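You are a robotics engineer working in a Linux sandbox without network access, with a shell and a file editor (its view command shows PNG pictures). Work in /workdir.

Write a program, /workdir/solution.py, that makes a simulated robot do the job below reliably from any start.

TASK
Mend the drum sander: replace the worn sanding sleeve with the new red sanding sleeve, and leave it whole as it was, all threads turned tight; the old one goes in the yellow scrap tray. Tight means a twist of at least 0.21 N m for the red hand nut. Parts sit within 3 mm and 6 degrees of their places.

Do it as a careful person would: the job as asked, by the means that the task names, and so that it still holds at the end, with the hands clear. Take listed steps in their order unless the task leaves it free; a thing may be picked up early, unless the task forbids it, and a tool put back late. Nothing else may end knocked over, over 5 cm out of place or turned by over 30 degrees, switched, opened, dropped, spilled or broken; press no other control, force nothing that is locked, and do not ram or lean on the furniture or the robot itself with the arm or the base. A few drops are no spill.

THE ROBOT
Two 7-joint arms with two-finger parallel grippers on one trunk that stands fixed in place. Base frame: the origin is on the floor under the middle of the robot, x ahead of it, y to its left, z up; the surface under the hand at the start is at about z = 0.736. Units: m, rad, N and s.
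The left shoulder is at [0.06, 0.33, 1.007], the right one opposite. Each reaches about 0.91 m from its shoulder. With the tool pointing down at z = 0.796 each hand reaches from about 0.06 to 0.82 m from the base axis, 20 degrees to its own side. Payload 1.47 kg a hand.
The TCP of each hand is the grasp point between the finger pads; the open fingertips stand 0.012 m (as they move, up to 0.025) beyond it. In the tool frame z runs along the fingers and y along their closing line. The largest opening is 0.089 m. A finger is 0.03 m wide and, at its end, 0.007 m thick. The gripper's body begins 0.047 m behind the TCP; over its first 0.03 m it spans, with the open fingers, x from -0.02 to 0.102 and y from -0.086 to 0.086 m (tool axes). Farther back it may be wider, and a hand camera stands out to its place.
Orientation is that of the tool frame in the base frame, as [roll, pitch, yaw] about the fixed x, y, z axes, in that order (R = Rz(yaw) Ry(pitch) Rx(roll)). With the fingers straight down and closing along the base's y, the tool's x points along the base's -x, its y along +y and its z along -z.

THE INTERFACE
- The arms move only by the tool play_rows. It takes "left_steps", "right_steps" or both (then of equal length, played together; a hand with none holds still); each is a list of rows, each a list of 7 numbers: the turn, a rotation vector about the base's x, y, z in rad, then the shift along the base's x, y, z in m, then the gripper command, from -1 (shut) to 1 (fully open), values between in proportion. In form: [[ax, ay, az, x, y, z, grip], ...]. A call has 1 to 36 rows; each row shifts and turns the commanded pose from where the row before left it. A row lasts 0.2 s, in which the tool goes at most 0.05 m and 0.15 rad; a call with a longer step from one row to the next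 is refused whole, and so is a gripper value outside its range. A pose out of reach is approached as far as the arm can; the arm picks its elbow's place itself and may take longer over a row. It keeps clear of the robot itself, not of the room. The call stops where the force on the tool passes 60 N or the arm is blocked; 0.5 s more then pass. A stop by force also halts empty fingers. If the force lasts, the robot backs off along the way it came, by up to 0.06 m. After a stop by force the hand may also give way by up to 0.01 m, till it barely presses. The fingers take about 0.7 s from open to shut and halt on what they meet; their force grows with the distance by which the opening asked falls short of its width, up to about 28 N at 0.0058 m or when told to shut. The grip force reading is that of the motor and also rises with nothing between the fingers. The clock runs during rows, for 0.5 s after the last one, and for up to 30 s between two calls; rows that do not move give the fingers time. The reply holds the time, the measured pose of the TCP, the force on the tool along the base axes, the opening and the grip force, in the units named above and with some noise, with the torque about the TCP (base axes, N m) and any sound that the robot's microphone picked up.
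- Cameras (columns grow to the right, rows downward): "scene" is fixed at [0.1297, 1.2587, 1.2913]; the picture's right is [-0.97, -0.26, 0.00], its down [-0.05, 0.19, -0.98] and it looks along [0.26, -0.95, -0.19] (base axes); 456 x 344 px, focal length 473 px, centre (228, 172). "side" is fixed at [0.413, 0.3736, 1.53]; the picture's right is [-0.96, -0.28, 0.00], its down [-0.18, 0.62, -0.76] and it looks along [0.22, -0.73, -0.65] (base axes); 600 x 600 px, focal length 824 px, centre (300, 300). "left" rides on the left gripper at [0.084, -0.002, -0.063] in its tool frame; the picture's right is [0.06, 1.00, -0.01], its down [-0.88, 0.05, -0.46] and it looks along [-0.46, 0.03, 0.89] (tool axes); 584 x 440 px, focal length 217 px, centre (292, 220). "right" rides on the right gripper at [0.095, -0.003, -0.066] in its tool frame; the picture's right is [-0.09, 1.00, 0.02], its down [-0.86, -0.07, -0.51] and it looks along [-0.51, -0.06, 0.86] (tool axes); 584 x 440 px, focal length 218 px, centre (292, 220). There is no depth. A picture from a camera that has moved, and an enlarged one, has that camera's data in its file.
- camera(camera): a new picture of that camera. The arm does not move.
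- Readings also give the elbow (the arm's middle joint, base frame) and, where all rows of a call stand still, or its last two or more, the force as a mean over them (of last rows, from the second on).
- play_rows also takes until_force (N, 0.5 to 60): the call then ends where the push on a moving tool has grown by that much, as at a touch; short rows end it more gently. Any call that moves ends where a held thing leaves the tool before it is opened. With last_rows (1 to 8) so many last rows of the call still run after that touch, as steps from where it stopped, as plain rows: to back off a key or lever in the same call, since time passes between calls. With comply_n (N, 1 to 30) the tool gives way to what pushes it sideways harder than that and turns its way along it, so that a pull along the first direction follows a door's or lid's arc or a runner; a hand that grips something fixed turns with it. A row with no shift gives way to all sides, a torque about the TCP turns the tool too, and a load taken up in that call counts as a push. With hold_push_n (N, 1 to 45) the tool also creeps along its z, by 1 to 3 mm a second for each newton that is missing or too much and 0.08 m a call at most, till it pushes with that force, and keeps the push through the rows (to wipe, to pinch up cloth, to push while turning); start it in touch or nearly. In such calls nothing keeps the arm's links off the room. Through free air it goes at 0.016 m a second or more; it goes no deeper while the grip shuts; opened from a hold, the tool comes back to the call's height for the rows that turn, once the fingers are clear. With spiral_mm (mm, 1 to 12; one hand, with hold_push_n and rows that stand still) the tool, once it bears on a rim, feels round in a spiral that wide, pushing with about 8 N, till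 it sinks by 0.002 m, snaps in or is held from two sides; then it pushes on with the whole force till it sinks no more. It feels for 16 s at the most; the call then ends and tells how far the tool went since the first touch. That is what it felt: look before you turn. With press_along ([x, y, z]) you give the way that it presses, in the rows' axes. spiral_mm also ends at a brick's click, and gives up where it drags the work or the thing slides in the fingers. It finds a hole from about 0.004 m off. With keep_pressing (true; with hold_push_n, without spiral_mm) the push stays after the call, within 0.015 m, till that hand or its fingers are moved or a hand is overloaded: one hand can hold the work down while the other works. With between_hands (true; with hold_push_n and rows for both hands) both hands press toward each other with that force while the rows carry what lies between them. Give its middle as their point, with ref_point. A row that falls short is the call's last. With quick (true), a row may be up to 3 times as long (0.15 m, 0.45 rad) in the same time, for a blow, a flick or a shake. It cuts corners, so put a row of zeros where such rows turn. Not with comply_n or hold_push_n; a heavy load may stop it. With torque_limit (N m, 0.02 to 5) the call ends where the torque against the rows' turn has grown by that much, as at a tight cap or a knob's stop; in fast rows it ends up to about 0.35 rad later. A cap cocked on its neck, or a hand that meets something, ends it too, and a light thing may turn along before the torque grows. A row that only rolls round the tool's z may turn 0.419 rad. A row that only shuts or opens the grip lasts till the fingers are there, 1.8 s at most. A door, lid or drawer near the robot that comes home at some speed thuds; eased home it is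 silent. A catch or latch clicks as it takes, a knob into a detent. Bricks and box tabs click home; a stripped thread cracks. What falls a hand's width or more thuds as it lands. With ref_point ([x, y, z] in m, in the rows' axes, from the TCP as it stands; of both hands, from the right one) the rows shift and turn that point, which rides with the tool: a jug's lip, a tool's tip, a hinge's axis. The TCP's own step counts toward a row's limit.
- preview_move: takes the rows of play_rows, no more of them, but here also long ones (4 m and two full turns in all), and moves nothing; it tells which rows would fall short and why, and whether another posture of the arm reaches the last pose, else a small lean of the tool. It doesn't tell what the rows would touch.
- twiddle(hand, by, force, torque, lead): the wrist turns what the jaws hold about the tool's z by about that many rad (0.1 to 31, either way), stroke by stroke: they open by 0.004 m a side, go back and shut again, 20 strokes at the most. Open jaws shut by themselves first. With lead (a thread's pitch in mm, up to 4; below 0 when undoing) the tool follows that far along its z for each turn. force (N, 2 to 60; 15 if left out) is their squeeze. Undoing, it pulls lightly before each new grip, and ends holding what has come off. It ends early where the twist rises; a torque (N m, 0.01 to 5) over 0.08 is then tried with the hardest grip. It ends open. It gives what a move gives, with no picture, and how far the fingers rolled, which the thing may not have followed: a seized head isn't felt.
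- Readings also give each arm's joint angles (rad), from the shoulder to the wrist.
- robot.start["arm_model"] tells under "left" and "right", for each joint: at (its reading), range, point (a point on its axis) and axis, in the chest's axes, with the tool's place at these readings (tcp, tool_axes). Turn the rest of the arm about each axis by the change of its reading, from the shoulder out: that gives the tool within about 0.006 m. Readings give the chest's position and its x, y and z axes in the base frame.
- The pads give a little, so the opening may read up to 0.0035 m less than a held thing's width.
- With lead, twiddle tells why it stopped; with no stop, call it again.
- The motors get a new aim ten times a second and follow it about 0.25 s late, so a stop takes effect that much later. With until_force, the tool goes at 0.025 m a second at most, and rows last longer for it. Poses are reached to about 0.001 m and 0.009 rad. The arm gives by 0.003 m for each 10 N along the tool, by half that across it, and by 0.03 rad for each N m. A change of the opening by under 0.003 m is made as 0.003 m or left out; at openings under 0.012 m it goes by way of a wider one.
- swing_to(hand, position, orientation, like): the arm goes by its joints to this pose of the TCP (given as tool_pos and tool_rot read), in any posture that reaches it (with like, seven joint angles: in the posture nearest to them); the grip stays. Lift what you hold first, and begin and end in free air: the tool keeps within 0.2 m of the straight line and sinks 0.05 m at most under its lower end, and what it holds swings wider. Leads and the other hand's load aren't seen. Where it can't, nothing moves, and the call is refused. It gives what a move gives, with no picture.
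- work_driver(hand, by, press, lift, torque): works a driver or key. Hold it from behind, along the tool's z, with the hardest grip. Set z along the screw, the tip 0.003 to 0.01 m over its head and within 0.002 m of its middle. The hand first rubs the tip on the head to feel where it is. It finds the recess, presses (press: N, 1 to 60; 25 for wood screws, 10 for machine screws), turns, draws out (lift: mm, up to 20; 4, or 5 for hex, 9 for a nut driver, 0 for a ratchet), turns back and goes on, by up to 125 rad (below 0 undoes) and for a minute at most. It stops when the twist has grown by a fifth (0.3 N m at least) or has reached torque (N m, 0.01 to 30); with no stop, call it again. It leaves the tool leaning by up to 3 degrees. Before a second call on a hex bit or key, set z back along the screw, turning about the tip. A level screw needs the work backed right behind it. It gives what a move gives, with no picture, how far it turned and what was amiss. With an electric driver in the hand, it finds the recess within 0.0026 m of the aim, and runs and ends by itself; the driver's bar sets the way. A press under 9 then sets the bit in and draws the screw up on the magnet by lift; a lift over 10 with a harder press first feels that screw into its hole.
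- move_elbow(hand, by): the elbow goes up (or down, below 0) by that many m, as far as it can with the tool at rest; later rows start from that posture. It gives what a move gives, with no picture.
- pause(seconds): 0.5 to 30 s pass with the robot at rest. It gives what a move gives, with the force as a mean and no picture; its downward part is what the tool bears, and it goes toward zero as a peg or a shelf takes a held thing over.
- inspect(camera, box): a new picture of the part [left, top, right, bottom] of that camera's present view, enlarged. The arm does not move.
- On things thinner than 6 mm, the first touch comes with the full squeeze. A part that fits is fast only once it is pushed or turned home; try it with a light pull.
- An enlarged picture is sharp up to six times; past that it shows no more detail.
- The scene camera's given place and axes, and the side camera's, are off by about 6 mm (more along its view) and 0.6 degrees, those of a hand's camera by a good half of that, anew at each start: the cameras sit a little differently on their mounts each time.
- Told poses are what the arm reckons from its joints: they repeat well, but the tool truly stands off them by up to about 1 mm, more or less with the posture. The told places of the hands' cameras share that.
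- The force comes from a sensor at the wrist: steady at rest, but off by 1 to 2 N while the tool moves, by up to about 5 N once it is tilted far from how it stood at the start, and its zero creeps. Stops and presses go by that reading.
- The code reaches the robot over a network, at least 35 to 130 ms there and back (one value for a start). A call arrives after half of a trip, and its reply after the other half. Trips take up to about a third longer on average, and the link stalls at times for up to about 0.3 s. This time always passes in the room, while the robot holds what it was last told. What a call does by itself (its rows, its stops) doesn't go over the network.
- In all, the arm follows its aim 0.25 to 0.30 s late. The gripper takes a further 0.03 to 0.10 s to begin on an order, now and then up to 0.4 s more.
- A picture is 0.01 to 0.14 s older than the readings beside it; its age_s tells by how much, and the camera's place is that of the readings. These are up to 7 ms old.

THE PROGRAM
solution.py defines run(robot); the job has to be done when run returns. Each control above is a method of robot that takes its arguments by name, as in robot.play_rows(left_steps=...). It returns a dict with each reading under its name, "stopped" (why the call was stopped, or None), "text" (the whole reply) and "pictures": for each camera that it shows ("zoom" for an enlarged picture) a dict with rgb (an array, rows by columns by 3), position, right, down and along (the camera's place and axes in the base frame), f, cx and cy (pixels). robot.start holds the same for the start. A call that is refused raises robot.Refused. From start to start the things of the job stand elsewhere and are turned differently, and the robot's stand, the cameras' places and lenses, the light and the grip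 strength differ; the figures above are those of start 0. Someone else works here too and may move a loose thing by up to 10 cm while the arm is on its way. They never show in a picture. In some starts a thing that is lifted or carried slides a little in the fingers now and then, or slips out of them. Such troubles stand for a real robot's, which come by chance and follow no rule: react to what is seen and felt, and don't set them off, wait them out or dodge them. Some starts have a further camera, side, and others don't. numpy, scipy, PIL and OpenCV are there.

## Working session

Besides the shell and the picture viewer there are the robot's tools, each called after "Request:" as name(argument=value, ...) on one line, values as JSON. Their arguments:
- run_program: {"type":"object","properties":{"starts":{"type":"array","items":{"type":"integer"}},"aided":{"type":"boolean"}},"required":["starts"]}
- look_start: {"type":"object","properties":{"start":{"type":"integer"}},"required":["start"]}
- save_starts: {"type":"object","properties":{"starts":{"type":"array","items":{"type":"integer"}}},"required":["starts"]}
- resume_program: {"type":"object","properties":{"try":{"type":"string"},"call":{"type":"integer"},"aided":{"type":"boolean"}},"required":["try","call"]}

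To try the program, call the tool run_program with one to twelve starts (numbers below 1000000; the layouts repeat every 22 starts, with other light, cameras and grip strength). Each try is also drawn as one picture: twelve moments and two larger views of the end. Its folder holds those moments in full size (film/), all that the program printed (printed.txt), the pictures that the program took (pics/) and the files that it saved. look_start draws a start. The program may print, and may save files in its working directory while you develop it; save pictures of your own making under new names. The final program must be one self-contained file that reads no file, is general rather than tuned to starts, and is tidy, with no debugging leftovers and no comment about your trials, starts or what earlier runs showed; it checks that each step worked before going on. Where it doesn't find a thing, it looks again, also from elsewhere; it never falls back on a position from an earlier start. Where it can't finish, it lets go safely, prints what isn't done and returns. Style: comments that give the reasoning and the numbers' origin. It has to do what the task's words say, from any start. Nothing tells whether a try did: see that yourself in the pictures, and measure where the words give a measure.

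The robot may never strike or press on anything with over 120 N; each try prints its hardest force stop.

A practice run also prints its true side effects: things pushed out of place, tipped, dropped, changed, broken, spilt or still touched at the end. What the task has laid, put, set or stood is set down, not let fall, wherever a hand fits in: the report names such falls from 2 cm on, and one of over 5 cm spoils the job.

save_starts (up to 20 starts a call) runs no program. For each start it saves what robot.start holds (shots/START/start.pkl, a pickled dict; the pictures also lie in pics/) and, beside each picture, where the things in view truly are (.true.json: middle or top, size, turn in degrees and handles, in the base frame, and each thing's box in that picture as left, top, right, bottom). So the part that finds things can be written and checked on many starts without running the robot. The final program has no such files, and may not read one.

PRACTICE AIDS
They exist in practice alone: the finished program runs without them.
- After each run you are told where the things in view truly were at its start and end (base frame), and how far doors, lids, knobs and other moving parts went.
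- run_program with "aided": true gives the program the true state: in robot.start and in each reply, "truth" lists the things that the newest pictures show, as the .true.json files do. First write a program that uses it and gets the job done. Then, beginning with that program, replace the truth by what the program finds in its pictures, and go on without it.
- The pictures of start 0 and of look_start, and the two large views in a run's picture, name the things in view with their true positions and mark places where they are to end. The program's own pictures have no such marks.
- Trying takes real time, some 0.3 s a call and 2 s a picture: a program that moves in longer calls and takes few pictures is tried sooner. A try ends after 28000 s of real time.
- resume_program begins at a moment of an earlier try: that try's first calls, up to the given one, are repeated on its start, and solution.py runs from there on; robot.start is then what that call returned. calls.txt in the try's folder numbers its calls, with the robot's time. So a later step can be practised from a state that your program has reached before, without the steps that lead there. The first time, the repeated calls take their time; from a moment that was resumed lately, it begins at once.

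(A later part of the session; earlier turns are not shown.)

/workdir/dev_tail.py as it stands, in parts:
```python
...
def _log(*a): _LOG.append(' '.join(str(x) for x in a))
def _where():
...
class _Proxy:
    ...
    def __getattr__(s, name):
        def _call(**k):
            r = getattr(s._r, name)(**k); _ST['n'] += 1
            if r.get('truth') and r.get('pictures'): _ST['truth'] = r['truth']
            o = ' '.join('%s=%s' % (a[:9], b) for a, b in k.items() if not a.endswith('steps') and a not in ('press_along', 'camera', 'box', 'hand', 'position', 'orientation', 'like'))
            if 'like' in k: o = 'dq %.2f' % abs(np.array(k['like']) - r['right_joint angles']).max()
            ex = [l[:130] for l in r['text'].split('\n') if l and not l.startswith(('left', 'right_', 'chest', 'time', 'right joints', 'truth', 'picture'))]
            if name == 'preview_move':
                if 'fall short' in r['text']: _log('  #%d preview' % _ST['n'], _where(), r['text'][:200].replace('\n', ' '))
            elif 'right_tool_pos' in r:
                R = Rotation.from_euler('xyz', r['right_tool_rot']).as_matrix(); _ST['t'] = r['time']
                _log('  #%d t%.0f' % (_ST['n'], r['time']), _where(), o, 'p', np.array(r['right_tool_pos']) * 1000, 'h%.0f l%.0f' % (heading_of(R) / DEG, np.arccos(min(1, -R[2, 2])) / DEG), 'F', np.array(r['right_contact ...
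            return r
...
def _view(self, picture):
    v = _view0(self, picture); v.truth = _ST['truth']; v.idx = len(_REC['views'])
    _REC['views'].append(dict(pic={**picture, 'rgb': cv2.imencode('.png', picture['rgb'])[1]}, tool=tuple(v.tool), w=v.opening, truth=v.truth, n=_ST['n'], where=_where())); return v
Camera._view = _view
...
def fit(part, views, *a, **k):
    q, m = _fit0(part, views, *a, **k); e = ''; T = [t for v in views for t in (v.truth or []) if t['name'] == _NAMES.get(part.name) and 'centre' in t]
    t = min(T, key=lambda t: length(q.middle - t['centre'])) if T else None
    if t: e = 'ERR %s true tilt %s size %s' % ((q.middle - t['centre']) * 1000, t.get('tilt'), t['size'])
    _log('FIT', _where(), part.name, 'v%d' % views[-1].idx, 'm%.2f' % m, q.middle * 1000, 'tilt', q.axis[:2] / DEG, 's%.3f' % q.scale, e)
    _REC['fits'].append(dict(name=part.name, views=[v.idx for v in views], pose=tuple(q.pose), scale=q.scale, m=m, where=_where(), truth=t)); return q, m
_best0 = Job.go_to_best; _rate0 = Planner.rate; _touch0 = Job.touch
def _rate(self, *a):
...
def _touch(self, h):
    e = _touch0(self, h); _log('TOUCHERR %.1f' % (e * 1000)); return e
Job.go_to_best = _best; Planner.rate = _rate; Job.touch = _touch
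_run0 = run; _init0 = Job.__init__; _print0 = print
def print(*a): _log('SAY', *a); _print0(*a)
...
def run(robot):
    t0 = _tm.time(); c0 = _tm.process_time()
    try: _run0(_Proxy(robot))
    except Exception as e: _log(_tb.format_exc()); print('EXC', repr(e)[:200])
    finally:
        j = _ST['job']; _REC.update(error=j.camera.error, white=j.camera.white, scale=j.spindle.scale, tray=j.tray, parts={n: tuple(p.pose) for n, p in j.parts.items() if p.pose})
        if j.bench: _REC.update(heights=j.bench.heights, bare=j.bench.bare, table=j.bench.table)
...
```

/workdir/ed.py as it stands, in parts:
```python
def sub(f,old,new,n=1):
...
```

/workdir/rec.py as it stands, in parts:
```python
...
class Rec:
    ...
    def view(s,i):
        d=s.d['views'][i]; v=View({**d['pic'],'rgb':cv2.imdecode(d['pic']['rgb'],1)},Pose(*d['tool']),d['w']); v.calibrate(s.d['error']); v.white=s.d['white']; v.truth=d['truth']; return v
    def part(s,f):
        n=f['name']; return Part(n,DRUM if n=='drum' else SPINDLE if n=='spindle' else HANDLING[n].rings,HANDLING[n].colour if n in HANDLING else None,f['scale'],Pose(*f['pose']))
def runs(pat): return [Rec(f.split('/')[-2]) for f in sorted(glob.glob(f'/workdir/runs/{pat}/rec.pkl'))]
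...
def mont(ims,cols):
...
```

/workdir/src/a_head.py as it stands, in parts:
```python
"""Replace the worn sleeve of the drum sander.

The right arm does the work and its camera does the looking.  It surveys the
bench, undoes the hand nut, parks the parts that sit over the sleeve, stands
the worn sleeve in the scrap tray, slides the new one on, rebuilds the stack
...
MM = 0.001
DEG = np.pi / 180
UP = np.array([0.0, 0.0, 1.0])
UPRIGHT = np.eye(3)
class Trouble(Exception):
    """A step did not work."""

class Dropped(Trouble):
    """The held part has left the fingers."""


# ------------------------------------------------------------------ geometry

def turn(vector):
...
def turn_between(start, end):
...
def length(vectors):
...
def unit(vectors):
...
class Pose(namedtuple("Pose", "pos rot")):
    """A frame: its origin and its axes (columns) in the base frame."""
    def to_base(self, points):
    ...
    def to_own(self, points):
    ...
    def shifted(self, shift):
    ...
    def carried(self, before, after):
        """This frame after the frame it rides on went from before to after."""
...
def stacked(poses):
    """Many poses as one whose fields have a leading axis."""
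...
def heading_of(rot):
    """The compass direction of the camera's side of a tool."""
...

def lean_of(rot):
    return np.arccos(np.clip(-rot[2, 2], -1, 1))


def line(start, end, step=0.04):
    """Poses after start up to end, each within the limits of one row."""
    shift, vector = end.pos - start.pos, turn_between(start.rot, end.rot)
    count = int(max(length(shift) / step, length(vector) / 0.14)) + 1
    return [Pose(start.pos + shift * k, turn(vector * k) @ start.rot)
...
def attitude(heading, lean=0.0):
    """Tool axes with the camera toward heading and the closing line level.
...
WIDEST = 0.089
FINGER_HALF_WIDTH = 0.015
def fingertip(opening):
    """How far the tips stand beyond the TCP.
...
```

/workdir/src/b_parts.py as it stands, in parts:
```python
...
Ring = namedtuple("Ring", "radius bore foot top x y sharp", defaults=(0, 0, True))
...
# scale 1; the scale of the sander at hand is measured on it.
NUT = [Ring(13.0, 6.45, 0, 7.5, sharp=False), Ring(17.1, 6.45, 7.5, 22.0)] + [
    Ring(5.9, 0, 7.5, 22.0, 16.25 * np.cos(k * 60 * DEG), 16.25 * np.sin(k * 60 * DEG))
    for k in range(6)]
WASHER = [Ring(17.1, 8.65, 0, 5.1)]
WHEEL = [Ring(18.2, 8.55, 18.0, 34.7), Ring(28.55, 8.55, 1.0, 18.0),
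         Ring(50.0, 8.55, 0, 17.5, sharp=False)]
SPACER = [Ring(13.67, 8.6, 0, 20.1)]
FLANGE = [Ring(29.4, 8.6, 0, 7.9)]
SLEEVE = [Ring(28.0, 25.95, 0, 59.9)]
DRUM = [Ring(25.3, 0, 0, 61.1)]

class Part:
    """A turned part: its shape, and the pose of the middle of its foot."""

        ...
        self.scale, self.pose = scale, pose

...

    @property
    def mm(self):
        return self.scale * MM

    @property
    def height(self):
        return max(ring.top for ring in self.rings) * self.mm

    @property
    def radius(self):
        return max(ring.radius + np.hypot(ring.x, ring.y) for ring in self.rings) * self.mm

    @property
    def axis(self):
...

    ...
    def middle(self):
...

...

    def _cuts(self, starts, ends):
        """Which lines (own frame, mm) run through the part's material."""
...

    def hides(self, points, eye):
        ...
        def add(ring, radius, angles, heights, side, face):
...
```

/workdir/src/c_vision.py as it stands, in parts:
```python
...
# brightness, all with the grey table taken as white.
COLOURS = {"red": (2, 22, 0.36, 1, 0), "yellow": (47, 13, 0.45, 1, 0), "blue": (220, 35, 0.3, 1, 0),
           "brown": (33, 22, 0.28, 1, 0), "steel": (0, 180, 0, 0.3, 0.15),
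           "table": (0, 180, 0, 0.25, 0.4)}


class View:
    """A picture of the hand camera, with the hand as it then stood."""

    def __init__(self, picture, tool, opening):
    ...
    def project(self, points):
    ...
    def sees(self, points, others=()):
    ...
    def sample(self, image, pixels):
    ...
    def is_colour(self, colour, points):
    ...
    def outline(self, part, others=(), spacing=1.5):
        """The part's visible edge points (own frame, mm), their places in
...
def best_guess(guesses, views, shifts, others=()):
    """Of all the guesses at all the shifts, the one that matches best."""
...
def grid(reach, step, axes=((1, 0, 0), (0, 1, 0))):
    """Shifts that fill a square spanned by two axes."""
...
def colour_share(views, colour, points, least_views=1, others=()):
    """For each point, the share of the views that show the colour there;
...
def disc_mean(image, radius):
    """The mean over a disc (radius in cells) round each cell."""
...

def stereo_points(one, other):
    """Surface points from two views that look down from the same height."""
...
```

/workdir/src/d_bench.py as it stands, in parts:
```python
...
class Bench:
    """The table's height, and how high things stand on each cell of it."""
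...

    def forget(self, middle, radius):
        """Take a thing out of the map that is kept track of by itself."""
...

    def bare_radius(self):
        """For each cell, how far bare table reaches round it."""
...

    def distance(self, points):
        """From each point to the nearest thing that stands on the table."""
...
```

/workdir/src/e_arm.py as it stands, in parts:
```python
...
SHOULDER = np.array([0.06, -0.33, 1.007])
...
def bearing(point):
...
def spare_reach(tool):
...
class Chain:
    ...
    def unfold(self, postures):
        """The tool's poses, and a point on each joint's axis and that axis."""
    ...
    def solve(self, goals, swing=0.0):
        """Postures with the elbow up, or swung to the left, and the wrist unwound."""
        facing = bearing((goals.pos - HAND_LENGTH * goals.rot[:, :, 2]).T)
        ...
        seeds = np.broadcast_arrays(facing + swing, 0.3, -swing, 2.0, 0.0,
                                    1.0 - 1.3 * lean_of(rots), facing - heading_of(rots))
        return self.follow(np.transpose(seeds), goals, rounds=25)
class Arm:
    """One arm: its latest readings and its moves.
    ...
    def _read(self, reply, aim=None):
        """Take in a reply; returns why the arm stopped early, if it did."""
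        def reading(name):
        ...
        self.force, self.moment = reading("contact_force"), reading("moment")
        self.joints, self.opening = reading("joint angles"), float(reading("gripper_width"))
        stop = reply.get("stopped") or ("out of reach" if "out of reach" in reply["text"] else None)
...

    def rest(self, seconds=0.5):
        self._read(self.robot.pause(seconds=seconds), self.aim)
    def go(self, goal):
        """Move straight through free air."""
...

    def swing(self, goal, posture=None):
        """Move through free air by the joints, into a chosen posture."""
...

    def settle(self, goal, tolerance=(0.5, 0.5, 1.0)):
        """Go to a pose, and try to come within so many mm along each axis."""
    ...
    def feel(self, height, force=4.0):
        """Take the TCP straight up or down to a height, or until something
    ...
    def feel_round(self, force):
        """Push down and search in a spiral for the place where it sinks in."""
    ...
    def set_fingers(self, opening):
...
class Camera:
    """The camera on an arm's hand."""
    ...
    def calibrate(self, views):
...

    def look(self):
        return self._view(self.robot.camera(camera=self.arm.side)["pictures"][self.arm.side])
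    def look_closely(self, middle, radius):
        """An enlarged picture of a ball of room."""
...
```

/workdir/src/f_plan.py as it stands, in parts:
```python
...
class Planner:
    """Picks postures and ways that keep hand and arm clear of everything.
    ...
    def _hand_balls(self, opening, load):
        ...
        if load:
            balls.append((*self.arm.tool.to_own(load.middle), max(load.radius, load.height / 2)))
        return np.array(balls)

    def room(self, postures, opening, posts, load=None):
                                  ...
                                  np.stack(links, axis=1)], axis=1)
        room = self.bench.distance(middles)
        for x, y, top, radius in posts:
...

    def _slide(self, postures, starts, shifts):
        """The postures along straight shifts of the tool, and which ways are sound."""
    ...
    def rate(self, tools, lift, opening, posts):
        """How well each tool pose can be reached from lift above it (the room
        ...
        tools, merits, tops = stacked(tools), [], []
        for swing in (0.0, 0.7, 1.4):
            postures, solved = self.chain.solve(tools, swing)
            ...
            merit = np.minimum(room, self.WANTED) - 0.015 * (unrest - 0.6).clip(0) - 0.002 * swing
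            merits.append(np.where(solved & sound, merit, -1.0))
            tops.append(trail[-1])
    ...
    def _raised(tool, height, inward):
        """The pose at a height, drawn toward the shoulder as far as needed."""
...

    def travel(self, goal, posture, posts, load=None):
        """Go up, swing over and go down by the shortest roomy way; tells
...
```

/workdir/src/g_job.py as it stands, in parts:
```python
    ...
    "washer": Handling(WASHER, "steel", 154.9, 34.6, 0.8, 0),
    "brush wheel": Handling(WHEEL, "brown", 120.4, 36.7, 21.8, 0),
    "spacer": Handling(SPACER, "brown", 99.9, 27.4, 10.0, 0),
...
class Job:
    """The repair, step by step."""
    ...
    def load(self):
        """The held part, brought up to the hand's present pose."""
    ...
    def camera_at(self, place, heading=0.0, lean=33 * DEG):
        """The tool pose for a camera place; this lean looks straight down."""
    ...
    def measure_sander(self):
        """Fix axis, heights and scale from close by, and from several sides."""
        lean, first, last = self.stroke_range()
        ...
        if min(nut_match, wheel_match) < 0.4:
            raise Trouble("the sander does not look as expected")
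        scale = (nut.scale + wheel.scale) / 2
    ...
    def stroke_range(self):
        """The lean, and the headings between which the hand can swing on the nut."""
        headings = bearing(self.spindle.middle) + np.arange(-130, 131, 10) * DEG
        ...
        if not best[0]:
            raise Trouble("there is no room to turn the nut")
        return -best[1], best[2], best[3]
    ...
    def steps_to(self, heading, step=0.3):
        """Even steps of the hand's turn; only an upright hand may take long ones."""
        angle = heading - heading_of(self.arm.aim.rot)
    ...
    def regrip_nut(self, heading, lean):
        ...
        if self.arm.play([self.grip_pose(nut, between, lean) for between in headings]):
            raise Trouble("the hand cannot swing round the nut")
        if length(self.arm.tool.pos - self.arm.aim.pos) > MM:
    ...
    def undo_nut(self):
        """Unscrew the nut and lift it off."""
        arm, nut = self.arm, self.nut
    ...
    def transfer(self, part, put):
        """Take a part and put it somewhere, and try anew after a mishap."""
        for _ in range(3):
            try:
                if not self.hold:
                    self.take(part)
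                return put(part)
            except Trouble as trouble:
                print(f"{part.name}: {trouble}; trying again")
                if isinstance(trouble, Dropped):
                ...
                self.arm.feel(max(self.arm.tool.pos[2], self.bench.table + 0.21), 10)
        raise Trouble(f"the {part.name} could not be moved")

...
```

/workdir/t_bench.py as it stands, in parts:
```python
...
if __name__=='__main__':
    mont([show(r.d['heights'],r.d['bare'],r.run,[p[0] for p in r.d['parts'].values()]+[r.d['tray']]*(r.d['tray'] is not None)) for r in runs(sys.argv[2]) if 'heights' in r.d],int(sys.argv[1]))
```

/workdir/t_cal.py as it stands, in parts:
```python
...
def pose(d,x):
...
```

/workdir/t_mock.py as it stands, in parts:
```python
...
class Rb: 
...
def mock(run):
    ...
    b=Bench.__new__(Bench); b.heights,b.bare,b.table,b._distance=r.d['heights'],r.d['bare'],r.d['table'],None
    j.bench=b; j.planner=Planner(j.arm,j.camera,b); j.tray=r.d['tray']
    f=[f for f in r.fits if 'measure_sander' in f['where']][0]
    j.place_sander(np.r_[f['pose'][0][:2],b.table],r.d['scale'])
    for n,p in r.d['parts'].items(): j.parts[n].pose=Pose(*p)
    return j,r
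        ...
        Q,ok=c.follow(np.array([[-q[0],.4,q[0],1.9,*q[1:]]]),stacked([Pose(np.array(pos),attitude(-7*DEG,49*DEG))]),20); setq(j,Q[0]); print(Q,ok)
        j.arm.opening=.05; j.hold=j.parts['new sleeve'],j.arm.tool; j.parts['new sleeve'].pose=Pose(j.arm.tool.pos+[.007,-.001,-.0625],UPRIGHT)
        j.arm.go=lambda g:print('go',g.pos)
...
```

View /workdir/pics/mont.png

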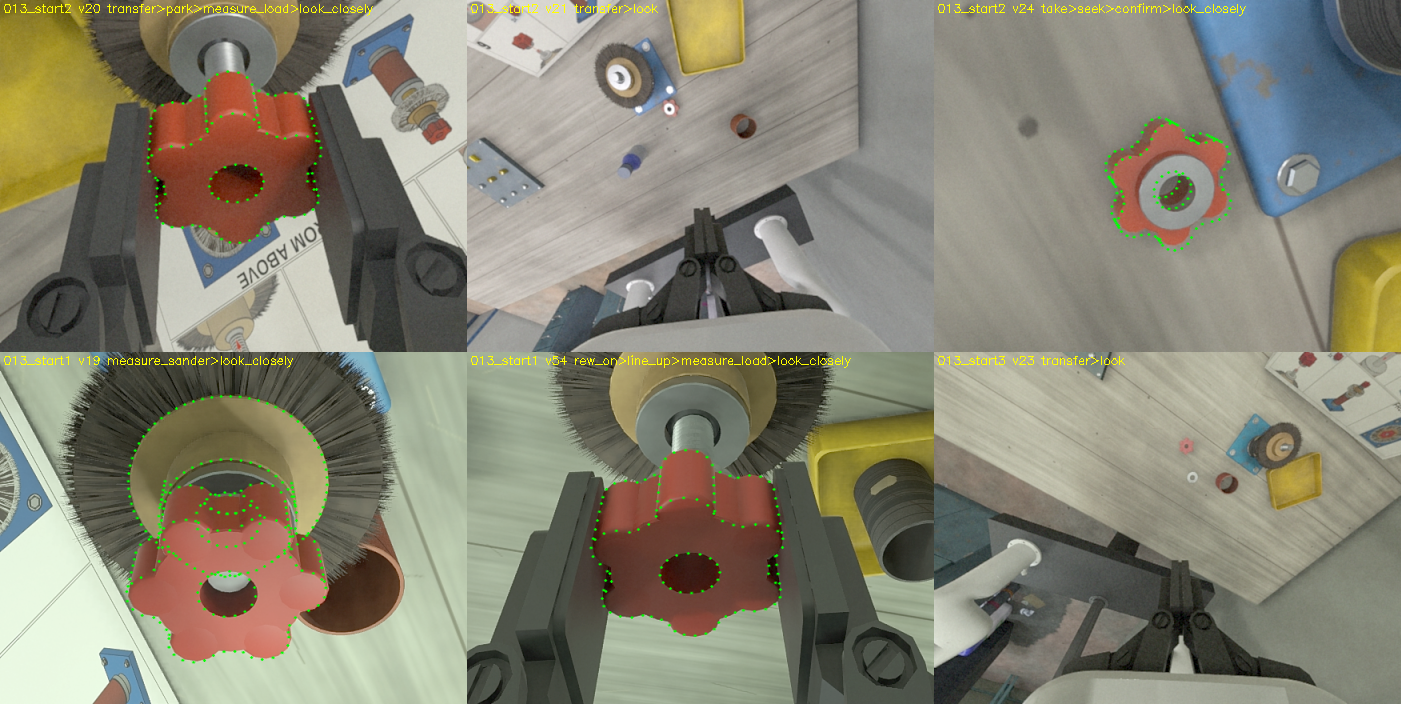

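```bash
cd /workdir
cat > t_sur.py <<'E'
from t_mock import *
def housing(c,Q):
    t,p,a=c.unfold(Q); L=[p[:,3]+k*a[:,3] for k in(-.065,.065)]+[p[:,5]-.25*a[:,4]+k*a[:,3] for k in(-.05,.05)]+[p[:,5]]
    cam=t.pos+t.rot@[.1,0,-.075]
    return np.minimum(np.min([l[:,1] for l in L],axis=0)-.06,cam[:,1]-.03),t.pos[:,2].min()
rb=Rb(); rb.start=pickle.load(open('shots/8/start.pkl','rb')); j=Job(rb); c=j.arm.chain
P=[j.camera_at([x,y,1.2]) for y,w in((-.08,1),(.1,-1),(-.26,1)) for x in(.5,.58,.66)[::w]]+[j.camera_at([x,y,z],h*DEG,l*DEG) for x,y,z,h,l in ((0.56, -0.18, 1.19, -40, 15), (0.52, -0.24, 1.15, -85, -10), (0.50, -0.05, 1.21, 25, 65),(0.52, 0.06, 1.19, 55, 15), (0.50, 0.06, 1.15, 100, -10))]
for sw in(-.8,-.4,0,.4):
    Q,ok=c.solve(stacked(P),sw); print(sw,housing(c,Q)[0],ok.all())
Q,ok=c.solve(stacked(P),0); print(Q)
print([tuple(np.round((h[0].min(),h[1]),2).tolist()) for h in (housing(c,np.linspace(a,b,30)) for a,b in zip(Q,Q[1:]))])
for s in range(22):
    q=pickle.load(open(f'shots/{s}/start.pkl','rb'))['right_joint angles']; o=[]
    for k in (0,2,5):
        h,z=housing(c,np.linspace(q,Q[k],40)); o+=['%.3f z%.2f'%(h.min(),z)]
    print(s,'%.3f'%h[0],o)
E
python3 t_sur.py
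```

```text
-0.8 [-0.39 -0.41 -0.42 -0.32 -0.34 -0.36 -0.32 -0.35 -0.42 -0.42 -0.44 -0.41 -0.41 -0.38] True
-0.4 [-0.45 -0.43 -0.41 -0.31 -0.33 -0.36 -0.41 -0.42 -0.44 -0.42 -0.44 -0.41 -0.41 -0.37] True
0 [-0.49 -0.44 -0.4  -0.29 -0.32 -0.35 -0.5  -0.47 -0.45 -0.43 -0.44 -0.43 -0.41 -0.35] True
0.4 [-0.51 -0.46 -0.39 -0.28 -0.31 -0.35 -0.57 -0.52 -0.47 -0.43 -0.43 -0.44 -0.41 -0.34] True
[[ 0.91 -0.35 -0.19  2.19 -0.56  0.92  0.98]
 [ 0.82 -0.14 -0.23  2.01 -0.47  0.82  0.83]
 [ 0.7   0.1  -0.22  1.76 -0.33  0.79  0.66]
 [ 0.92  0.52 -0.24  1.16 -0.3   1.05  0.83]
 [ 1.07  0.29 -0.27  1.48 -0.41  1.01  0.99]
 [ 1.22  0.12 -0.27  1.69 -0.51  1.04  1.16]
 [ 0.3  -0.65 -0.06  2.46 -0.24  0.78  0.36]
 [ 0.26 -0.37 -0.07  2.26 -0.2   0.69  0.3 ]
 [ 0.23 -0.1  -0.08  2.01 -0.14  0.67  0.24]
 [ 0.58 -0.04 -0.06  1.74 -0.25  1.36  1.26]
 [ 0.27  0.01  0.04  1.67  0.17  1.43  1.77]
 [ 0.69 -0.17  0.15  2.35  1.21 -0.38 -0.98]
 [ 0.62  0.    0.03  1.72  0.09  1.17 -0.34]
 [ 0.67  0.32 -0.03  1.24 -0.15  1.66 -1.11]]
[(-0.49, 1.1), (-0.44, 1.1), (-0.4, 1.1), (-0.32, 1.1), (-0.35, 1.1), (-0.5, 1.1), (-0.5, 1.1), (-0.47, 1.1), (-0.45, 1.09), (-0.44, 1.1), (-0.44, 1.1), (-0.43, 1.1), (-0.41, 1.1)]
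0 -0.605 ['-0.605 z1.10', '-0.605 z1.10', '-0.605 z1.10']
1 -0.588 ['-0.588 z1.10', '-0.588 z1.10', '-0.588 z1.10']
2 -0.531 ['-0.531 z1.10', '-0.550 z1.10', '-0.531 z1.10']
3 -0.507 ['-0.507 z1.10', '-0.528 z1.10', '-0.507 z1.10']
4 -0.472 ['-0.486 z1.09', '-0.482 z1.09', '-0.472 z1.09']
5 -0.529 ['-0.529 z1.09', '-0.529 z1.10', '-0.529 z1.10']
6 -0.486 ['-0.490 z1.09', '-0.486 z1.10', '-0.486 z1.10']
7 -0.553 ['-0.553 z1.10', '-0.553 z1.10', '-0.553 z1.10']
8 -0.496 ['-0.497 z1.10', '-0.496 z1.10', '-0.496 z1.10']
9 -0.554 ['-0.554 z1.10', '-0.554 z1.10', '-0.554 z1.10']
10 -0.496 ['-0.498 z1.09', '-0.496 z1.09', '-0.496 z1.09']
11 -0.356 ['-0.486 z1.10', '-0.447 z1.10', '-0.441 z1.10']
12 -0.540 ['-0.540 z1.10', '-0.540 z1.10', '-0.540 z1.10']
13 -0.365 ['-0.492 z1.10', '-0.479 z1.10', '-0.457 z1.10']
14 -0.599 ['-0.599 z1.10', '-0.599 z1.10', '-0.599 z1.10']
15 -0.437 ['-0.486 z1.10', '-0.466 z1.10', '-0.438 z1.10']
16 -0.581 ['-0.581 z1.10', '-0.581 z1.10', '-0.581 z1.10']
17 -0.474 ['-0.486 z1.10', '-0.474 z1.10', '-0.474 z1.10']
18 -0.554 ['-0.554 z1.10', '-0.554 z1.10', '-0.554 z1.10']
19 -0.564 ['-0.564 z1.10', '-0.564 z1.10', '-0.564 z1.10']
20 -0.403 ['-0.488 z1.10', '-0.464 z1.10', '-0.450 z1.10']
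21 -0.414 ['-0.488 z1.09', '-0.464 z1.09', '-0.450 z1.09']
```

```bash
cd /workdir && python3 summ.py 0 22 | grep "scrap tray" | awk '{print $7,$8}' | sort | uniq -c; cat > t_sq.py <<'E'
from t_mock import *
ims=[]
for run in ('013_start1','013_start2','013_start3'):
    j,r=mock(run); V=[r.view(i) for i in range(17)]
    for col,c,H in (('blue',j.spindle.pose.pos,(.006,.009,.012,.015)),('yellow',j.tray,(.015,.02,.025,.03,.035))):
        o=[]
        for h in H:
            P=(np.r_[c[:2],j.bench.table+h]+grid(.12,.002)); n=int(len(P)**.5); s=colour_share(V,col,P.reshape(n,n,3),3)
            m=(np.nan_to_num(s)>(.5 if col=='blue' else .85)); R=cv2.minAreaRect(np.argwhere(m).astype(np.float32)); o.append((h,np.round(np.array(R[1])*2+2).tolist()))
        print(run,r.d['scale'].round(3),col,o)
        P=(np.r_[c[:2],j.bench.table+H[2]]+grid(.12,.001)); n=int(len(P)**.5)
        ims.append(np.median([v.sample(v.rgb,v.project(P)) for v in V[:3]+V[6:9]+V[14:]],axis=0).reshape(n,n,3)[...,::-1].astype(np.uint8))
mont(ims,6)
E
python3 t_sq.py
```

```text
      3 [0.111, 0.111]
      2 [0.113, 0.113]
      2 [0.114, 0.114]
      1 [0.115, 0.115]
      3 [0.117, 0.117]
      1 [0.12, 0.12,
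      2 [0.12, 0.12]
      1 [0.121, 0.121,
      1 [0.122, 0.122,
      1 [0.122, 0.122]
      1 [0.123, 0.123,
      2 [0.123, 0.123]
      1 [0.124, 0.124]
      1 [0.127, 0.127,
      3 [0.127, 0.127]
      1 [0.128, 0.128]
      1 [0.129, 0.129]
      1 [0.13, 0.13,
      1 [0.134, 0.134,
013_start1 0.981 blue [(0.006, [123.0, 190.0]), (0.009, [122.0, 191.0]), (0.012, [121.0, 190.0]), (0.015, [120.0, 191.0])]
013_start1 0.981 yellow [(0.015, [126.0, 131.0]), (0.02, [125.0, 129.0]), (0.025, [124.0, 126.0]), (0.03, [122.0, 124.0]), (0.035, [119.0, 115.0])]
013_start2 0.91 blue [(0.006, [135.0, 205.0]), (0.009, [137.0, 205.0]), (0.012, [143.0, 197.0]), (0.015, [140.0, 195.0])]
013_start2 0.91 yellow [(0.015, [142.0, 144.0]), (0.02, [138.0, 142.0]), (0.025, [132.0, 137.0]), (0.03, [125.0, 134.0]), (0.035, [117.0, 130.0])]
013_start3 0.908 blue [(0.006, [115.0, 115.0]), (0.009, [114.0, 113.0]), (0.012, [113.0, 112.0]), (0.015, [112.0, 111.0])]
013_start3 0.908 yellow [(0.015, [131.0, 132.0]), (0.02, [129.0, 131.0]), (0.025, [128.0, 128.0]), (0.03, [124.0, 127.0]), (0.035, [118.0, 122.0])]
```

View /workdir/pics/mont.png

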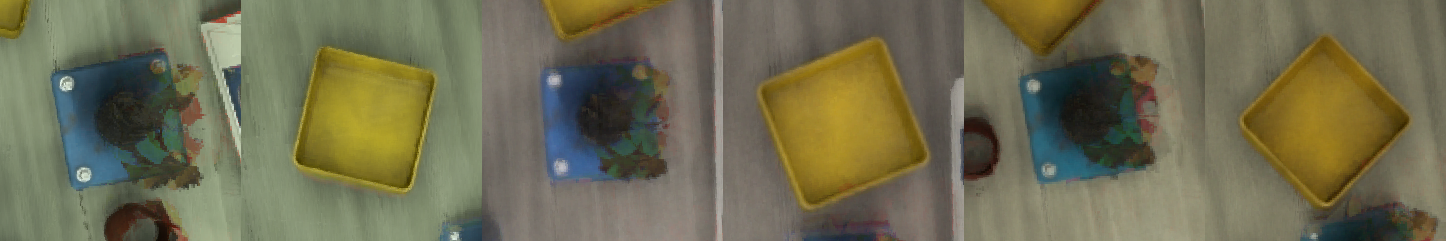

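```bash
cd /workdir && cp -r src src_013 && cat > /tmp/e1.py <<'E'
import sys; sys.path.insert(0,'/workdir')
from ed import *
sub('a_head.py','''class Dropped(Trouble):
    """The held part has left the fingers."""


''','''class Dropped(Trouble):
    """The held part has left the fingers."""


''')
sub('a_head.py','''def lean_of(rot):
    return np.arccos(np.clip(-rot[2, 2], -1, 1))
''','''def lean_of(rot):
    """A tool's lean; over 0 where the camera's side is on top."""
    return np.arctan2(rot[2, 0], -rot[2, 2])


def wrapped(angle):
    return (angle + np.pi) % (2 * np.pi) - np.pi
''')
# ---- parts
span('b_parts.py','class Part:','    @property\n    def mm','''class Square(namedtuple("Square", "middle yaw half")):
    """The outline of the base plate or the tray, at the height of its top."""

    def margin(self, point):
        """How far inside the outline a point lies."""
        return self.half - abs((point - self.middle) @ turn(self.yaw * UP))[:2].max()

    def posts(self):
        side = np.linspace([self.half, -self.half, 0], [self.half, self.half, 0], 10, False)
        return [(*self.middle + point, 0.0) for quarter in range(4)
                for point in side @ turn((self.yaw + quarter * 90 * DEG) * UP).T]


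class Part:
    """A turned part: its shape, and the pose of the middle of its foot.

    While it is lost, pose tells only where to begin looking.
    """

    def __init__(self, name, rings, scale=1.0, pose=None):
        self.name, self.rings, self.scale, self.pose = name, rings, scale, pose
        self.lost = pose is None

    def at(self, pose, scale=None):
        """The same part, supposed elsewhere."""
        return Part(self.name, self.rings, scale or self.scale, pose)

    def found_at(self, pose):
        self.pose, self.lost = pose, False

    def resting(self, spot, rot):
        """The same part so turned, with its middle over a spot that it lies on."""
        part = self.at(Pose(spot, rot))
        return self.at(part.pose.shifted(spot - np.r_[part.middle[:2], part.lowest]))

    def spins(self):
        """The part as it may be turned about its axis, where that shows."""
        return [self.at(self.pose.turned(angle * DEG * self.axis, self.middle))
                for angle in (range(-30, 30, 10) if self.rings is NUT else [0])]

''')
sub('b_parts.py','''    def _cuts(self''','''    @property
    def lowest(self):
        return self.pose.pos[2] + self.mm * min(
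            self.pose.rot[2] @ [ring.x, ring.y, face] - ring.radius * np.sin(self.tilt)
            for ring in self.rings for face in (ring.foot, ring.top))

    def post(self):
        """An upright cylinder round the part: x, y, top and radius."""
        flat, steep = abs(self.axis[2]), np.sin(self.tilt)
        top = self.middle[2] + flat * self.height / 2 + steep * self.radius
        return *self.middle[:2], top, np.hypot(self.radius, steep * self.height / 2)

    def _cuts(self''')
sub('b_parts.py','Ring(13.0, 6.45, 0, 7.5, sharp=False)','Ring(12.5, 6.2, 0, 7.5)')
# ---- vision
span('c_vision.py','COLOURS = ','\n\nclass View','''COLOURS = {"red": (2, 22, 0.36, 1, 0), "yellow": (47, 13, 0.45, 1, 0),
           "blue": (220, 35, 0.3, 1, 0), "table": (0, 180, 0, 0.25, 0.4)}
''')
sub('c_vision.py','''def stereo_points(''','''def peaks(score, least):
    """The cells where a score is highest in its neighbourhood, best first."""
    cells = np.argwhere((score == ndimage.maximum_filter(score, 9)) & (score > least))
    return sorted(map(tuple, cells), key=lambda cell: -score[cell])


def find_square(views, colour, near, reach, halves, others=()):
    """The level square that holds the most of a colour and the least of
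    anything else, and by what share of its area the colour wins."""
    step = 0.0025
    ticks = np.arange(-int((reach + 0.1) / step), int((reach + 0.1) / step) + 1) * step
    points = near + np.stack(np.broadcast_arrays(ticks[:, None], ticks, 0), axis=-1)
    votes = np.nan_to_num(2 * colour_share(views, colour, points, others=others) - 1)
    ticks = ticks[abs(ticks) < 0.1]
    options = []
    for yaw in np.arange(0, 90, 3) * DEG:
        turned = (ticks[:, None] + 1j * ticks) * np.exp(-1j * yaw)
        for half in halves:
            inside = np.maximum(abs(turned.real), abs(turned.imag)) < half
            score = cv2.filter2D(votes, -1, inside * 1.0, borderType=cv2.BORDER_CONSTANT)
            score[length(points - near) > reach + MM] = -np.inf
            cell = np.unravel_index(score.argmax(), score.shape)
            options.append((score[cell], Square(points[cell], yaw, half), score[cell] / inside.sum()))
    return max(options, key=lambda option: option[0])[1:]


def change(before, after, points, others):
    """How much each point's colour differs between two pictures from one
    place (0 to 1); NaN where the others or the fingers hide it."""
    seen = after.sees(points.reshape(-1, 3), others).reshape(points.shape[:-1])
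    old, new = (view.sample(np.log(cv2.GaussianBlur(view.rgb + np.float32(15), (0, 0), 1.2)),
                            view.project(points)) for view in (before, after))
    # The arm's shadow is soft and wide, and so drops out with the local mean.
    shift = (new - old) * seen[..., None]
    shift -= cv2.GaussianBlur(shift.clip(-0.15, 0.15), (0, 0), 10)
    return np.where(ndimage.binary_erosion(seen), ((length(shift) - 0.06) / 0.15).clip(0, 1), np.nan)


def stereo_points(''')
# ---- bench
span('d_bench.py','    def forget(','    def bare_radius','''    def forget(self, middle, radius, height):
        """Take a thing out of the map that is kept track of by itself."""
        inside = length(self.points(0.0)[..., :2] - middle[:2]) < radius
        self.heights[inside & (self.heights * self.CELL < height)] = 0
        self._distance = None

    def shun(self, middle):
        """Lay nothing more down at this place."""
        self.bare &= length(self.points(0.0)[..., :2] - middle[:2]) > 0.03

''')
# ---- arm
sub('e_arm.py','"""Postures with the elbow up, or swung to the left, and the wrist unwound."""','"""Postures with the elbow up, or swung aside, and the wrist unwound."""')
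sub('e_arm.py','facing - heading_of(rots))','wrapped(facing - heading_of(rots)))')
span('e_arm.py','        self.joints, self.opening =','    def rest(','''        self.opening, self.squeeze = float(reading("gripper_width")), float(reading("grasp_force"))
        self.joints = reading("joint angles")
        stop = reply.get("stopped") or ("out of reach" if "out of reach" in reply["text"] else None)
        self.aim = self.tool if stop or aim is None else aim
        gone = self.opening < self.least_opening or self.squeeze < 1.5 or "left the tool" in str(stop)
        if self.least_opening and gone:
            raise Dropped("it slipped out of the fingers")
        return stop

    def play(self, poses, **options):
        """Go through the poses; returns why the arm stopped early, if it did."""
        grip = 2 * self.asked_opening / WIDEST - 1
        for first in range(0, len(poses), 36):
            part = poses[first:first + 36]
            rows = [np.r_[turn_between(a.rot, b.rot), b.pos - a.pos, grip].tolist()
                    for a, b in zip([self.aim] + part, part)]
            try:
                reply = self.robot.play_rows(**{f"{self.side}_steps": rows}, **options)
            except self.robot.Refused as refusal:
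                raise Trouble(str(refusal)) from refusal
            stop = self._read(reply, part[-1])
            if stop:
                return stop
        return None

''')
span('e_arm.py','    def swing(','    def settle','''    def swing(self, goal, posture):
        """Move through free air by the joints, into a chosen posture; tells
        whether the robot found a way."""
        try:
            reply = self.robot.swing_to(
                hand=self.side, position=goal.pos.tolist(), like=posture.tolist(),
                orientation=Rotation.from_matrix(goal.rot).as_euler("xyz").tolist())
        except self.robot.Refused:
            return False
        stop = self._read(reply, goal)
        if stop:
            raise Trouble(stop)
        return True

''')
sub('e_arm.py','''    def look(self):''','''    def tool_for(self, place, heading=0.0, lean=33 * DEG):
        """The tool pose for a place of the camera; at this lean it looks straight down."""
        rot = attitude(heading, lean)
        return Pose(place - rot @ self.place, rot)

    def look(self):''')
# ---- planner
span('f_plan.py','        room = self.bench.distance(middles)','    def _slide','''        radii = np.r_[hand[:, 3], [0.06] * len(links)]
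        room = self.bench.distance(middles)
        for x, y, top, radius in posts:
            near = middles[..., 2] < top + radii + self.WANTED
            beside, over = length(middles[near, :2] - [x, y]) - radius, middles[near, 2] - top
            room[near] = np.minimum(room[near], np.hypot(beside.clip(0), over.clip(0)))
        # Only the fingers are meant to come down to the table.
        floor = middles[..., 2] - self.bench.table + np.where(radii > 0.012, 0.015, np.inf)
        return (np.minimum(room, floor) - radii).min(axis=1)

''')
span('f_plan.py','        for swing in (0.0, 0.7, 1.4):','            merits.append','''        for swing in (0.0, 0.7, -0.7, 1.4, -1.4):
            postures, solved = self.chain.solve(tools, swing)
            trail, sound = self._slide(postures, tools, lift * UP)
            room = np.min([self.room(between, opening, posts) for between in trail[::4]], axis=0)
            # Much joint motion over so short a way means a singular posture.
            unrest = abs(np.diff(trail, axis=0)).sum(axis=0).max(axis=1)
            merit = np.minimum(room, self.WANTED) - 0.015 * (unrest - 0.6).clip(0) - 0.005 * abs(swing)
''')
span('f_plan.py','    def travel(',None,'''    def _best_way(self, goal, posture, posts, load, least_height):
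        """The shortest roomy way: the poses between which to swing, and the
        posture to swing into.  None if there is none."""
        arm, table = self.arm, self.bench.table
        posts = posts + [(0, 0, table + 0.01, np.inf)]
        ways = [(self._raised(arm.aim, height, first), self._raised(goal, height, second))
                for height in table + np.arange(least_height, 0.45, 0.03)
                for first, second in ((0, 0), (0.08, 0), (0, 0.08), (0.08, 0.08), (0.16, 0.16))]
        (up, up_sound), (down, down_sound) = (
            self._slide(np.tile(joints, (len(ways), 1)), end, stacked(vias).pos - end.pos)
            for joints, end, vias in zip((arm.joints, posture), (arm.aim, goal), zip(*ways)))
        trail = np.concatenate([up, np.linspace(up[-1], down[-1], 40), down[::-1]])
        room = self.room(trail.reshape(-1, 7), arm.opening, posts, load).reshape(trail.shape[:2])
        path = self.chain.unfold(trail.reshape(-1, 7))[0].pos.reshape(len(trail), -1, 3)
        steps = length(np.diff(path, axis=0)) + 0.05 * abs(np.diff(trail, axis=0)).max(axis=2)
        tight = (1 - np.minimum(room[1:], room[:-1]) / self.WANTED).clip(0)
        costs = (steps * (1 + 40 * tight ** 2)).sum(axis=0)
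        # A way may be as tight as its ends are, but no tighter; and the robot
        # refuses a swing that sags by 0.05 m.
        heights = path[len(up):-len(down), :, 2]
        free = (up_sound & down_sound & (heights.min(axis=0) > heights[[0, -1]].min(axis=0) - 0.035)
                & (room.min(axis=0) > min(room[0, 0], room[-1, 0], 0.009) - 0.003))
        best = np.where(free, costs, np.inf).argmin()
        return (*ways[best], down[-1, best]) if free.any() else None

    def travel(self, goal, posture, posts, load=None):
        """Go up, swing over and go down; tells whether there was a way."""
        for least_height in (0.12, 0.25, 0.35):
            way = self._best_way(goal, posture, posts, load, least_height)
            if not way:
                break
            if length(way[0].pos - self.arm.aim.pos) > MM:
                self.arm.go(way[0])
            if self.arm.swing(*way[1:]):
                self.arm.go(goal)
                return True
        return False


''')
sub('f_plan.py','''            balls.append((*self.arm.tool.to_own(load.middle), max(load.radius, load.height / 2)))
''','''            rim = [load.radius * np.r_[np.cos(angle), np.sin(angle)] for angle in np.arange(10) * 36 * DEG]
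            balls += [(*self.arm.tool.to_own(load.pose.to_base([x, y, z])), 0.003)
                      for x, y in rim + [(0, 0)] for z in (0, load.height)]
''')
E
python3 /tmp/e1.py && rm src/g_job.py && cat > src/g_place.py <<'E'
# ------------------------------------------------------------- what is where

# Heights over the table in mm at scale 1.
SPINDLE = [Ring(7.75, 0, 0, 158.0), Ring(6.0, 0, 158.0, 176.5)]
PITCH = 1.75 * MM  # M12 coarse
PLATE_HALF, PLATE_TOP = 0.062, 0.011
TRAY_HALVES, TRAY_TOP, TRAY_FLOOR = np.arange(0.058, 0.074, 0.0025), 0.025, 0.004

# How each part is handled.  seat: its foot over the table, and width: what the
# fingers span; tips: the fingertips over its foot (all mm at scale 1).
# lean: the spindle is too long for the hand to come straight down on the
# flange and the sleeve, so it leans until the palm passes the spindle's end.
Handling = namedtuple("Handling", "rings red seat width tips lean")
HANDLING = {
    "hand nut": Handling(NUT, True, 160.0, 40.5, 5.0, 0),
    "washer": Handling(WASHER, False, 154.9, 34.6, 0.8, 0),
    "brush wheel": Handling(WHEEL, False, 120.4, 36.7, 21.8, 0),
    "spacer": Handling(SPACER, False, 99.9, 27.4, 10.0, 0),
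    "flange": Handling(FLANGE, False, 91.8, 59.1, 0.5, 39),
    "worn sleeve": Handling(SLEEVE, False, 30.7, 55.9, 39.0, 49),
    "new sleeve": Handling(SLEEVE, True, 30.7, 55.9, 39.0, 49),
}


class Workplace:
    """Keeps track of the things, and moves the hand among them."""

    def __init__(self, robot):
        self.robot = robot
        self.arm = Arm(robot, "right")
        self.camera = Camera(robot, self.arm)
        self.bench = self.planner = self.plate = self.tray = None
        self.parts = {name: Part(name, how.rings) for name, how in HANDLING.items()}
        self.nut = self.parts["hand nut"]
        self.spindle, self.drum = Part("spindle", SPINDLE), Part("drum", DRUM)
        self.hold = None  # the held part, and the tool's pose that goes with its pose
        self.tried = []  # tool poses that this step has used without getting done

    @property
    def load(self):
        """The held part, brought up to the hand's present pose."""
        if not self.hold:
            return None
        part, tool = self.hold
        part.pose = part.pose.carried(tool, self.arm.tool)
        self.hold = part, self.arm.tool
        return part

    @property
    def spindle_top(self):
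        return self.spindle.pose.pos[2] + self.spindle.height

    def seat(self, part):
        return self.spindle.pose.pos + HANDLING[part.name].seat * part.mm * UP

    def on_spindle(self, point):
        return length((point - self.spindle.pose.pos)[:2]) < 0.008

    def lift_at(self, foot):
        """How far a part at this place has to rise to be free."""
        return (self.spindle_top + 0.012 if self.on_spindle(foot) else self.bench.table + 0.08) - foot[2]

    def others(self, part=None):
        """The other turned things whose place is known."""
        return [other for other in [*self.parts.values(), self.spindle, self.drum]
                if other is not part and not other.lost]

    def posts(self, but_at=None):
        """The things of the job as cylinders, but for the parts at one place."""
        posts = [part.post() for part in self.others(self.load)
                 if but_at is None or length((part.middle - but_at)[:2]) > 0.008]
        if self.plate:
            posts += self.plate.posts() + [(*self.plate.middle, self.plate.half)]
        return posts + (self.tray.posts() if self.tray else [])

    def place_sander(self, foot, scale):
        """Set the whole stack by the point where its axis meets the table."""
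        for part in [*self.parts.values(), self.spindle, self.drum]:
            part.scale = scale
        self.spindle.found_at(Pose(foot, UPRIGHT))
        for name in ("washer", "brush wheel", "spacer", "flange", "worn sleeve"):
            self.parts[name].found_at(Pose(self.seat(self.parts[name]), UPRIGHT))
        self.drum.found_at(self.parts["worn sleeve"].pose)

    def correct_heights(self, error):
        """A touch has shown that all lies so much higher than it looked."""
        for part in self.others():
            part.pose = part.pose.shifted(error * UP)
        self.bench.table += error
        self.camera.error[2] -= error

    def go_to_best(self, tools, dislikes=0.0, lift=0.0, work=None, opening=None):
        """Go to lift over the best of these tool poses, and return it.

        work is the place whose parts the hand is meant to come near.
        """
        merits, postures = self.planner.rate(tools, lift, opening or self.arm.opening,
                                             self.posts(but_at=work))
        options = stacked(tools)
        for tool in self.tried:
            apart = length(options.pos - tool.pos) + 0.05 * length(turn_between(options.rot, tool.rot))
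            dislikes = dislikes + 0.01 * (apart < 0.02)
        # The balls round the hand are a few millimetres too large.
        for best in [k for k in np.argsort(dislikes - merits - 2 * merits.clip(None, 0.005))
                     if merits[k] > -0.008][:8]:
            if self.planner.travel(tools[best].shifted(lift * UP), postures[best], self.posts(), self.load):
                return tools[best]
        raise Trouble("there is no free way for the hand")


E
cat > src/h_scout.py <<'E'
# ------------------------------------------------------------ finding things

GOOD_MATCH = 0.45  # true fits give 0.6 to 0.9, wood grain and shadows up to 0.3


class Scout(Workplace):
    """Finds the things: at first all of them, later those that went astray."""

    def __init__(self, robot):
        super().__init__(robot)
        self.first_views, self.first_parts = [], []

    def look_along(self, tools):
        """Pictures from stations, while nothing is known of the bench yet.

        The elbow is swung inward, away from any wall beside the robot.
        """
        views = []
        for tool, posture in zip(tools, self.arm.chain.solve(stacked(tools), swing=-0.8)[0]):
            if not self.arm.swing(tool, posture):
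                raise Trouble("the arm found no way to a viewpoint")
            views.append(self.camera.look())
        return views

    def look_from(self, tool):
        self.go_to_best([tool])
        return self.camera.look()

    def survey(self, offset):
        """Calibrate the camera, map the bench and find the things on it."""
        def station(x, y, z=1.2, heading=0, lean=33):
            return self.camera.tool_for(np.add([x, y, z], offset), heading * DEG, lean * DEG)

        # The stations lie before the robot's chest, well over all that
        # stands on the table.  The turned ones serve the calibration.
        self.arm.set_fingers(0.0)
        ahead = (0.50, 0.58, 0.66)
        rows = [self.look_along([station(x, y) for x in ahead[::way]])[::way]
                for y, way in ((0.10, 1), (-0.08, -1), (-0.26, 1))]
        turned = self.look_along([station(*place) for place in (
            (0.56, -0.18, 1.19, -40, 15), (0.52, -0.24, 1.15, -85, -10), (0.50, -0.05, 1.21, 25, 65),
            (0.52, 0.06, 1.19, 55, 15), (0.50, 0.06, 1.15, 100, -10))])
        self.camera.calibrate(sum(rows, turned))
        self.map_bench(rows)
        # One more row to the right, as far as the wall has proved to allow.
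        for y in (-0.46, -0.40):
            tools = [station(x, y) for x in ahead]
            if self.planner.rate(tools, 0.0, 0.0, [])[0].min() > 0.027:
                rows.append([self.look_from(tool) for tool in tools])
                self.map_bench(rows)
                break

        views = sum(rows, turned)
        self.find_sander(views)
        self.find_new_sleeve(views)
        spots = self.colour_spots(views, "yellow", TRAY_TOP, 0.06)
        if not spots or not self.sight_tray(views, spots[0], reach=0.03):
            raise Trouble("the scrap tray is not in sight")
        self.bench.forget(self.spindle.middle, 0.085, 0.25)
        self.bench.forget(self.parts["new sleeve"].middle, 0.055, 0.10)
        self.bench.forget(self.tray.middle, 0.105, 0.06)
        self.first_views = sum(rows, [])
        self.first_parts = [part.at(part.pose) for part in self.others()]

    def map_bench(self, rows):
        self.bench = Bench([pair for row in rows for pair in zip(row, row[1:])])
        self.planner = Planner(self.arm, self.camera, self.bench)

    def colour_spots(self, views, colour, height, radius, weight=1.0):
        """The likeliest places of a thing at a height: only there do all the
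        views agree on its colour."""
        points = self.bench.points(height, split=2)
        score = disc_mean(colour_share(views, colour, points, 3), radius / 0.005) * weight
        return [points[cell] for cell in peaks(score, 0.02)]

    def find_sander(self, views):
        """The sander is the red nut that stands over a blue plate."""
        plate = disc_mean(colour_share(views, "blue", self.bench.points(PLATE_TOP, split=2), 3), 12)
        guesses = [guess for spot in self.colour_spots(views, "red", 0.168, 0.018, plate)[:2]
                   for sink in np.arange(0.003, 0.028, 0.004)
                   for guess in self.nut.at(Pose(spot - sink * UP, UPRIGHT), 0.95).spins()]
        nut, match = fit(best_guess(guesses, views, grid(0.009, 0.0015)), views, [0.003] * 3 + [0, 0, 0.2, 0])
        if match < 0.3:
            raise Trouble("the sander is not in sight")
        self.nut.found_at(nut.pose)
        self.place_sander(np.r_[nut.pose.pos[:2], self.bench.table], 0.95)
        self.plate, _ = find_square(views, "blue", self.spindle.pose.pos + PLATE_TOP * UP, 0.0,
                                    [0.95 * PLATE_HALF], self.others())

    def find_new_sleeve(self, views):
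        sleeve = self.parts["new sleeve"]
        guesses = [sleeve.at(Pose(spot - 0.03 * UP, UPRIGHT))
                   for spot in self.colour_spots(views, "red", 0.03, 0.035)[:4]]
        found, match = fit(best_guess(guesses, views, grid(0.024, 0.0015)), views, [0.003] * 3 + [0] * 4)
        if match < 0.35:
            raise Trouble("the new sleeve is not in sight")
        sleeve.found_at(found.pose)

    def sight_tray(self, views, near, reach):
        """Look for the tray within reach of a place; tells whether it is there."""
        tray, share = find_square(views, "yellow", near, reach, TRAY_HALVES, self.others())
        if share > 0.25:
            self.tray = tray
        return share > 0.25

    def confirm(self, part, reach=0.02):
        """Look whether the part lies about where it is thought to.  Its exact
        place is taken over, or else it counts as lost."""
        view = self.camera.look_closely(part.middle, min(part.radius, 0.03) + reach + 0.015)
        others = self.others(part)
        guess = best_guess(part.spins(), [view], grid(reach, MM), others)
        found, match = fit(guess, [view], [0.003, 0.003, 0.0003, 0, 0, 0.2, 0], others)
        part.lost = match < GOOD_MATCH
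        if not part.lost:
            part.pose = found.pose
        return not part.lost

    def look_from_two_sides(self, spot):
        """Two enlarged pictures of a spot, from far enough apart to give its depth."""
        places = np.array([turn(angle * DEG * UP) @ [radius, 0, 0] for radius in (0.07, 0.14)
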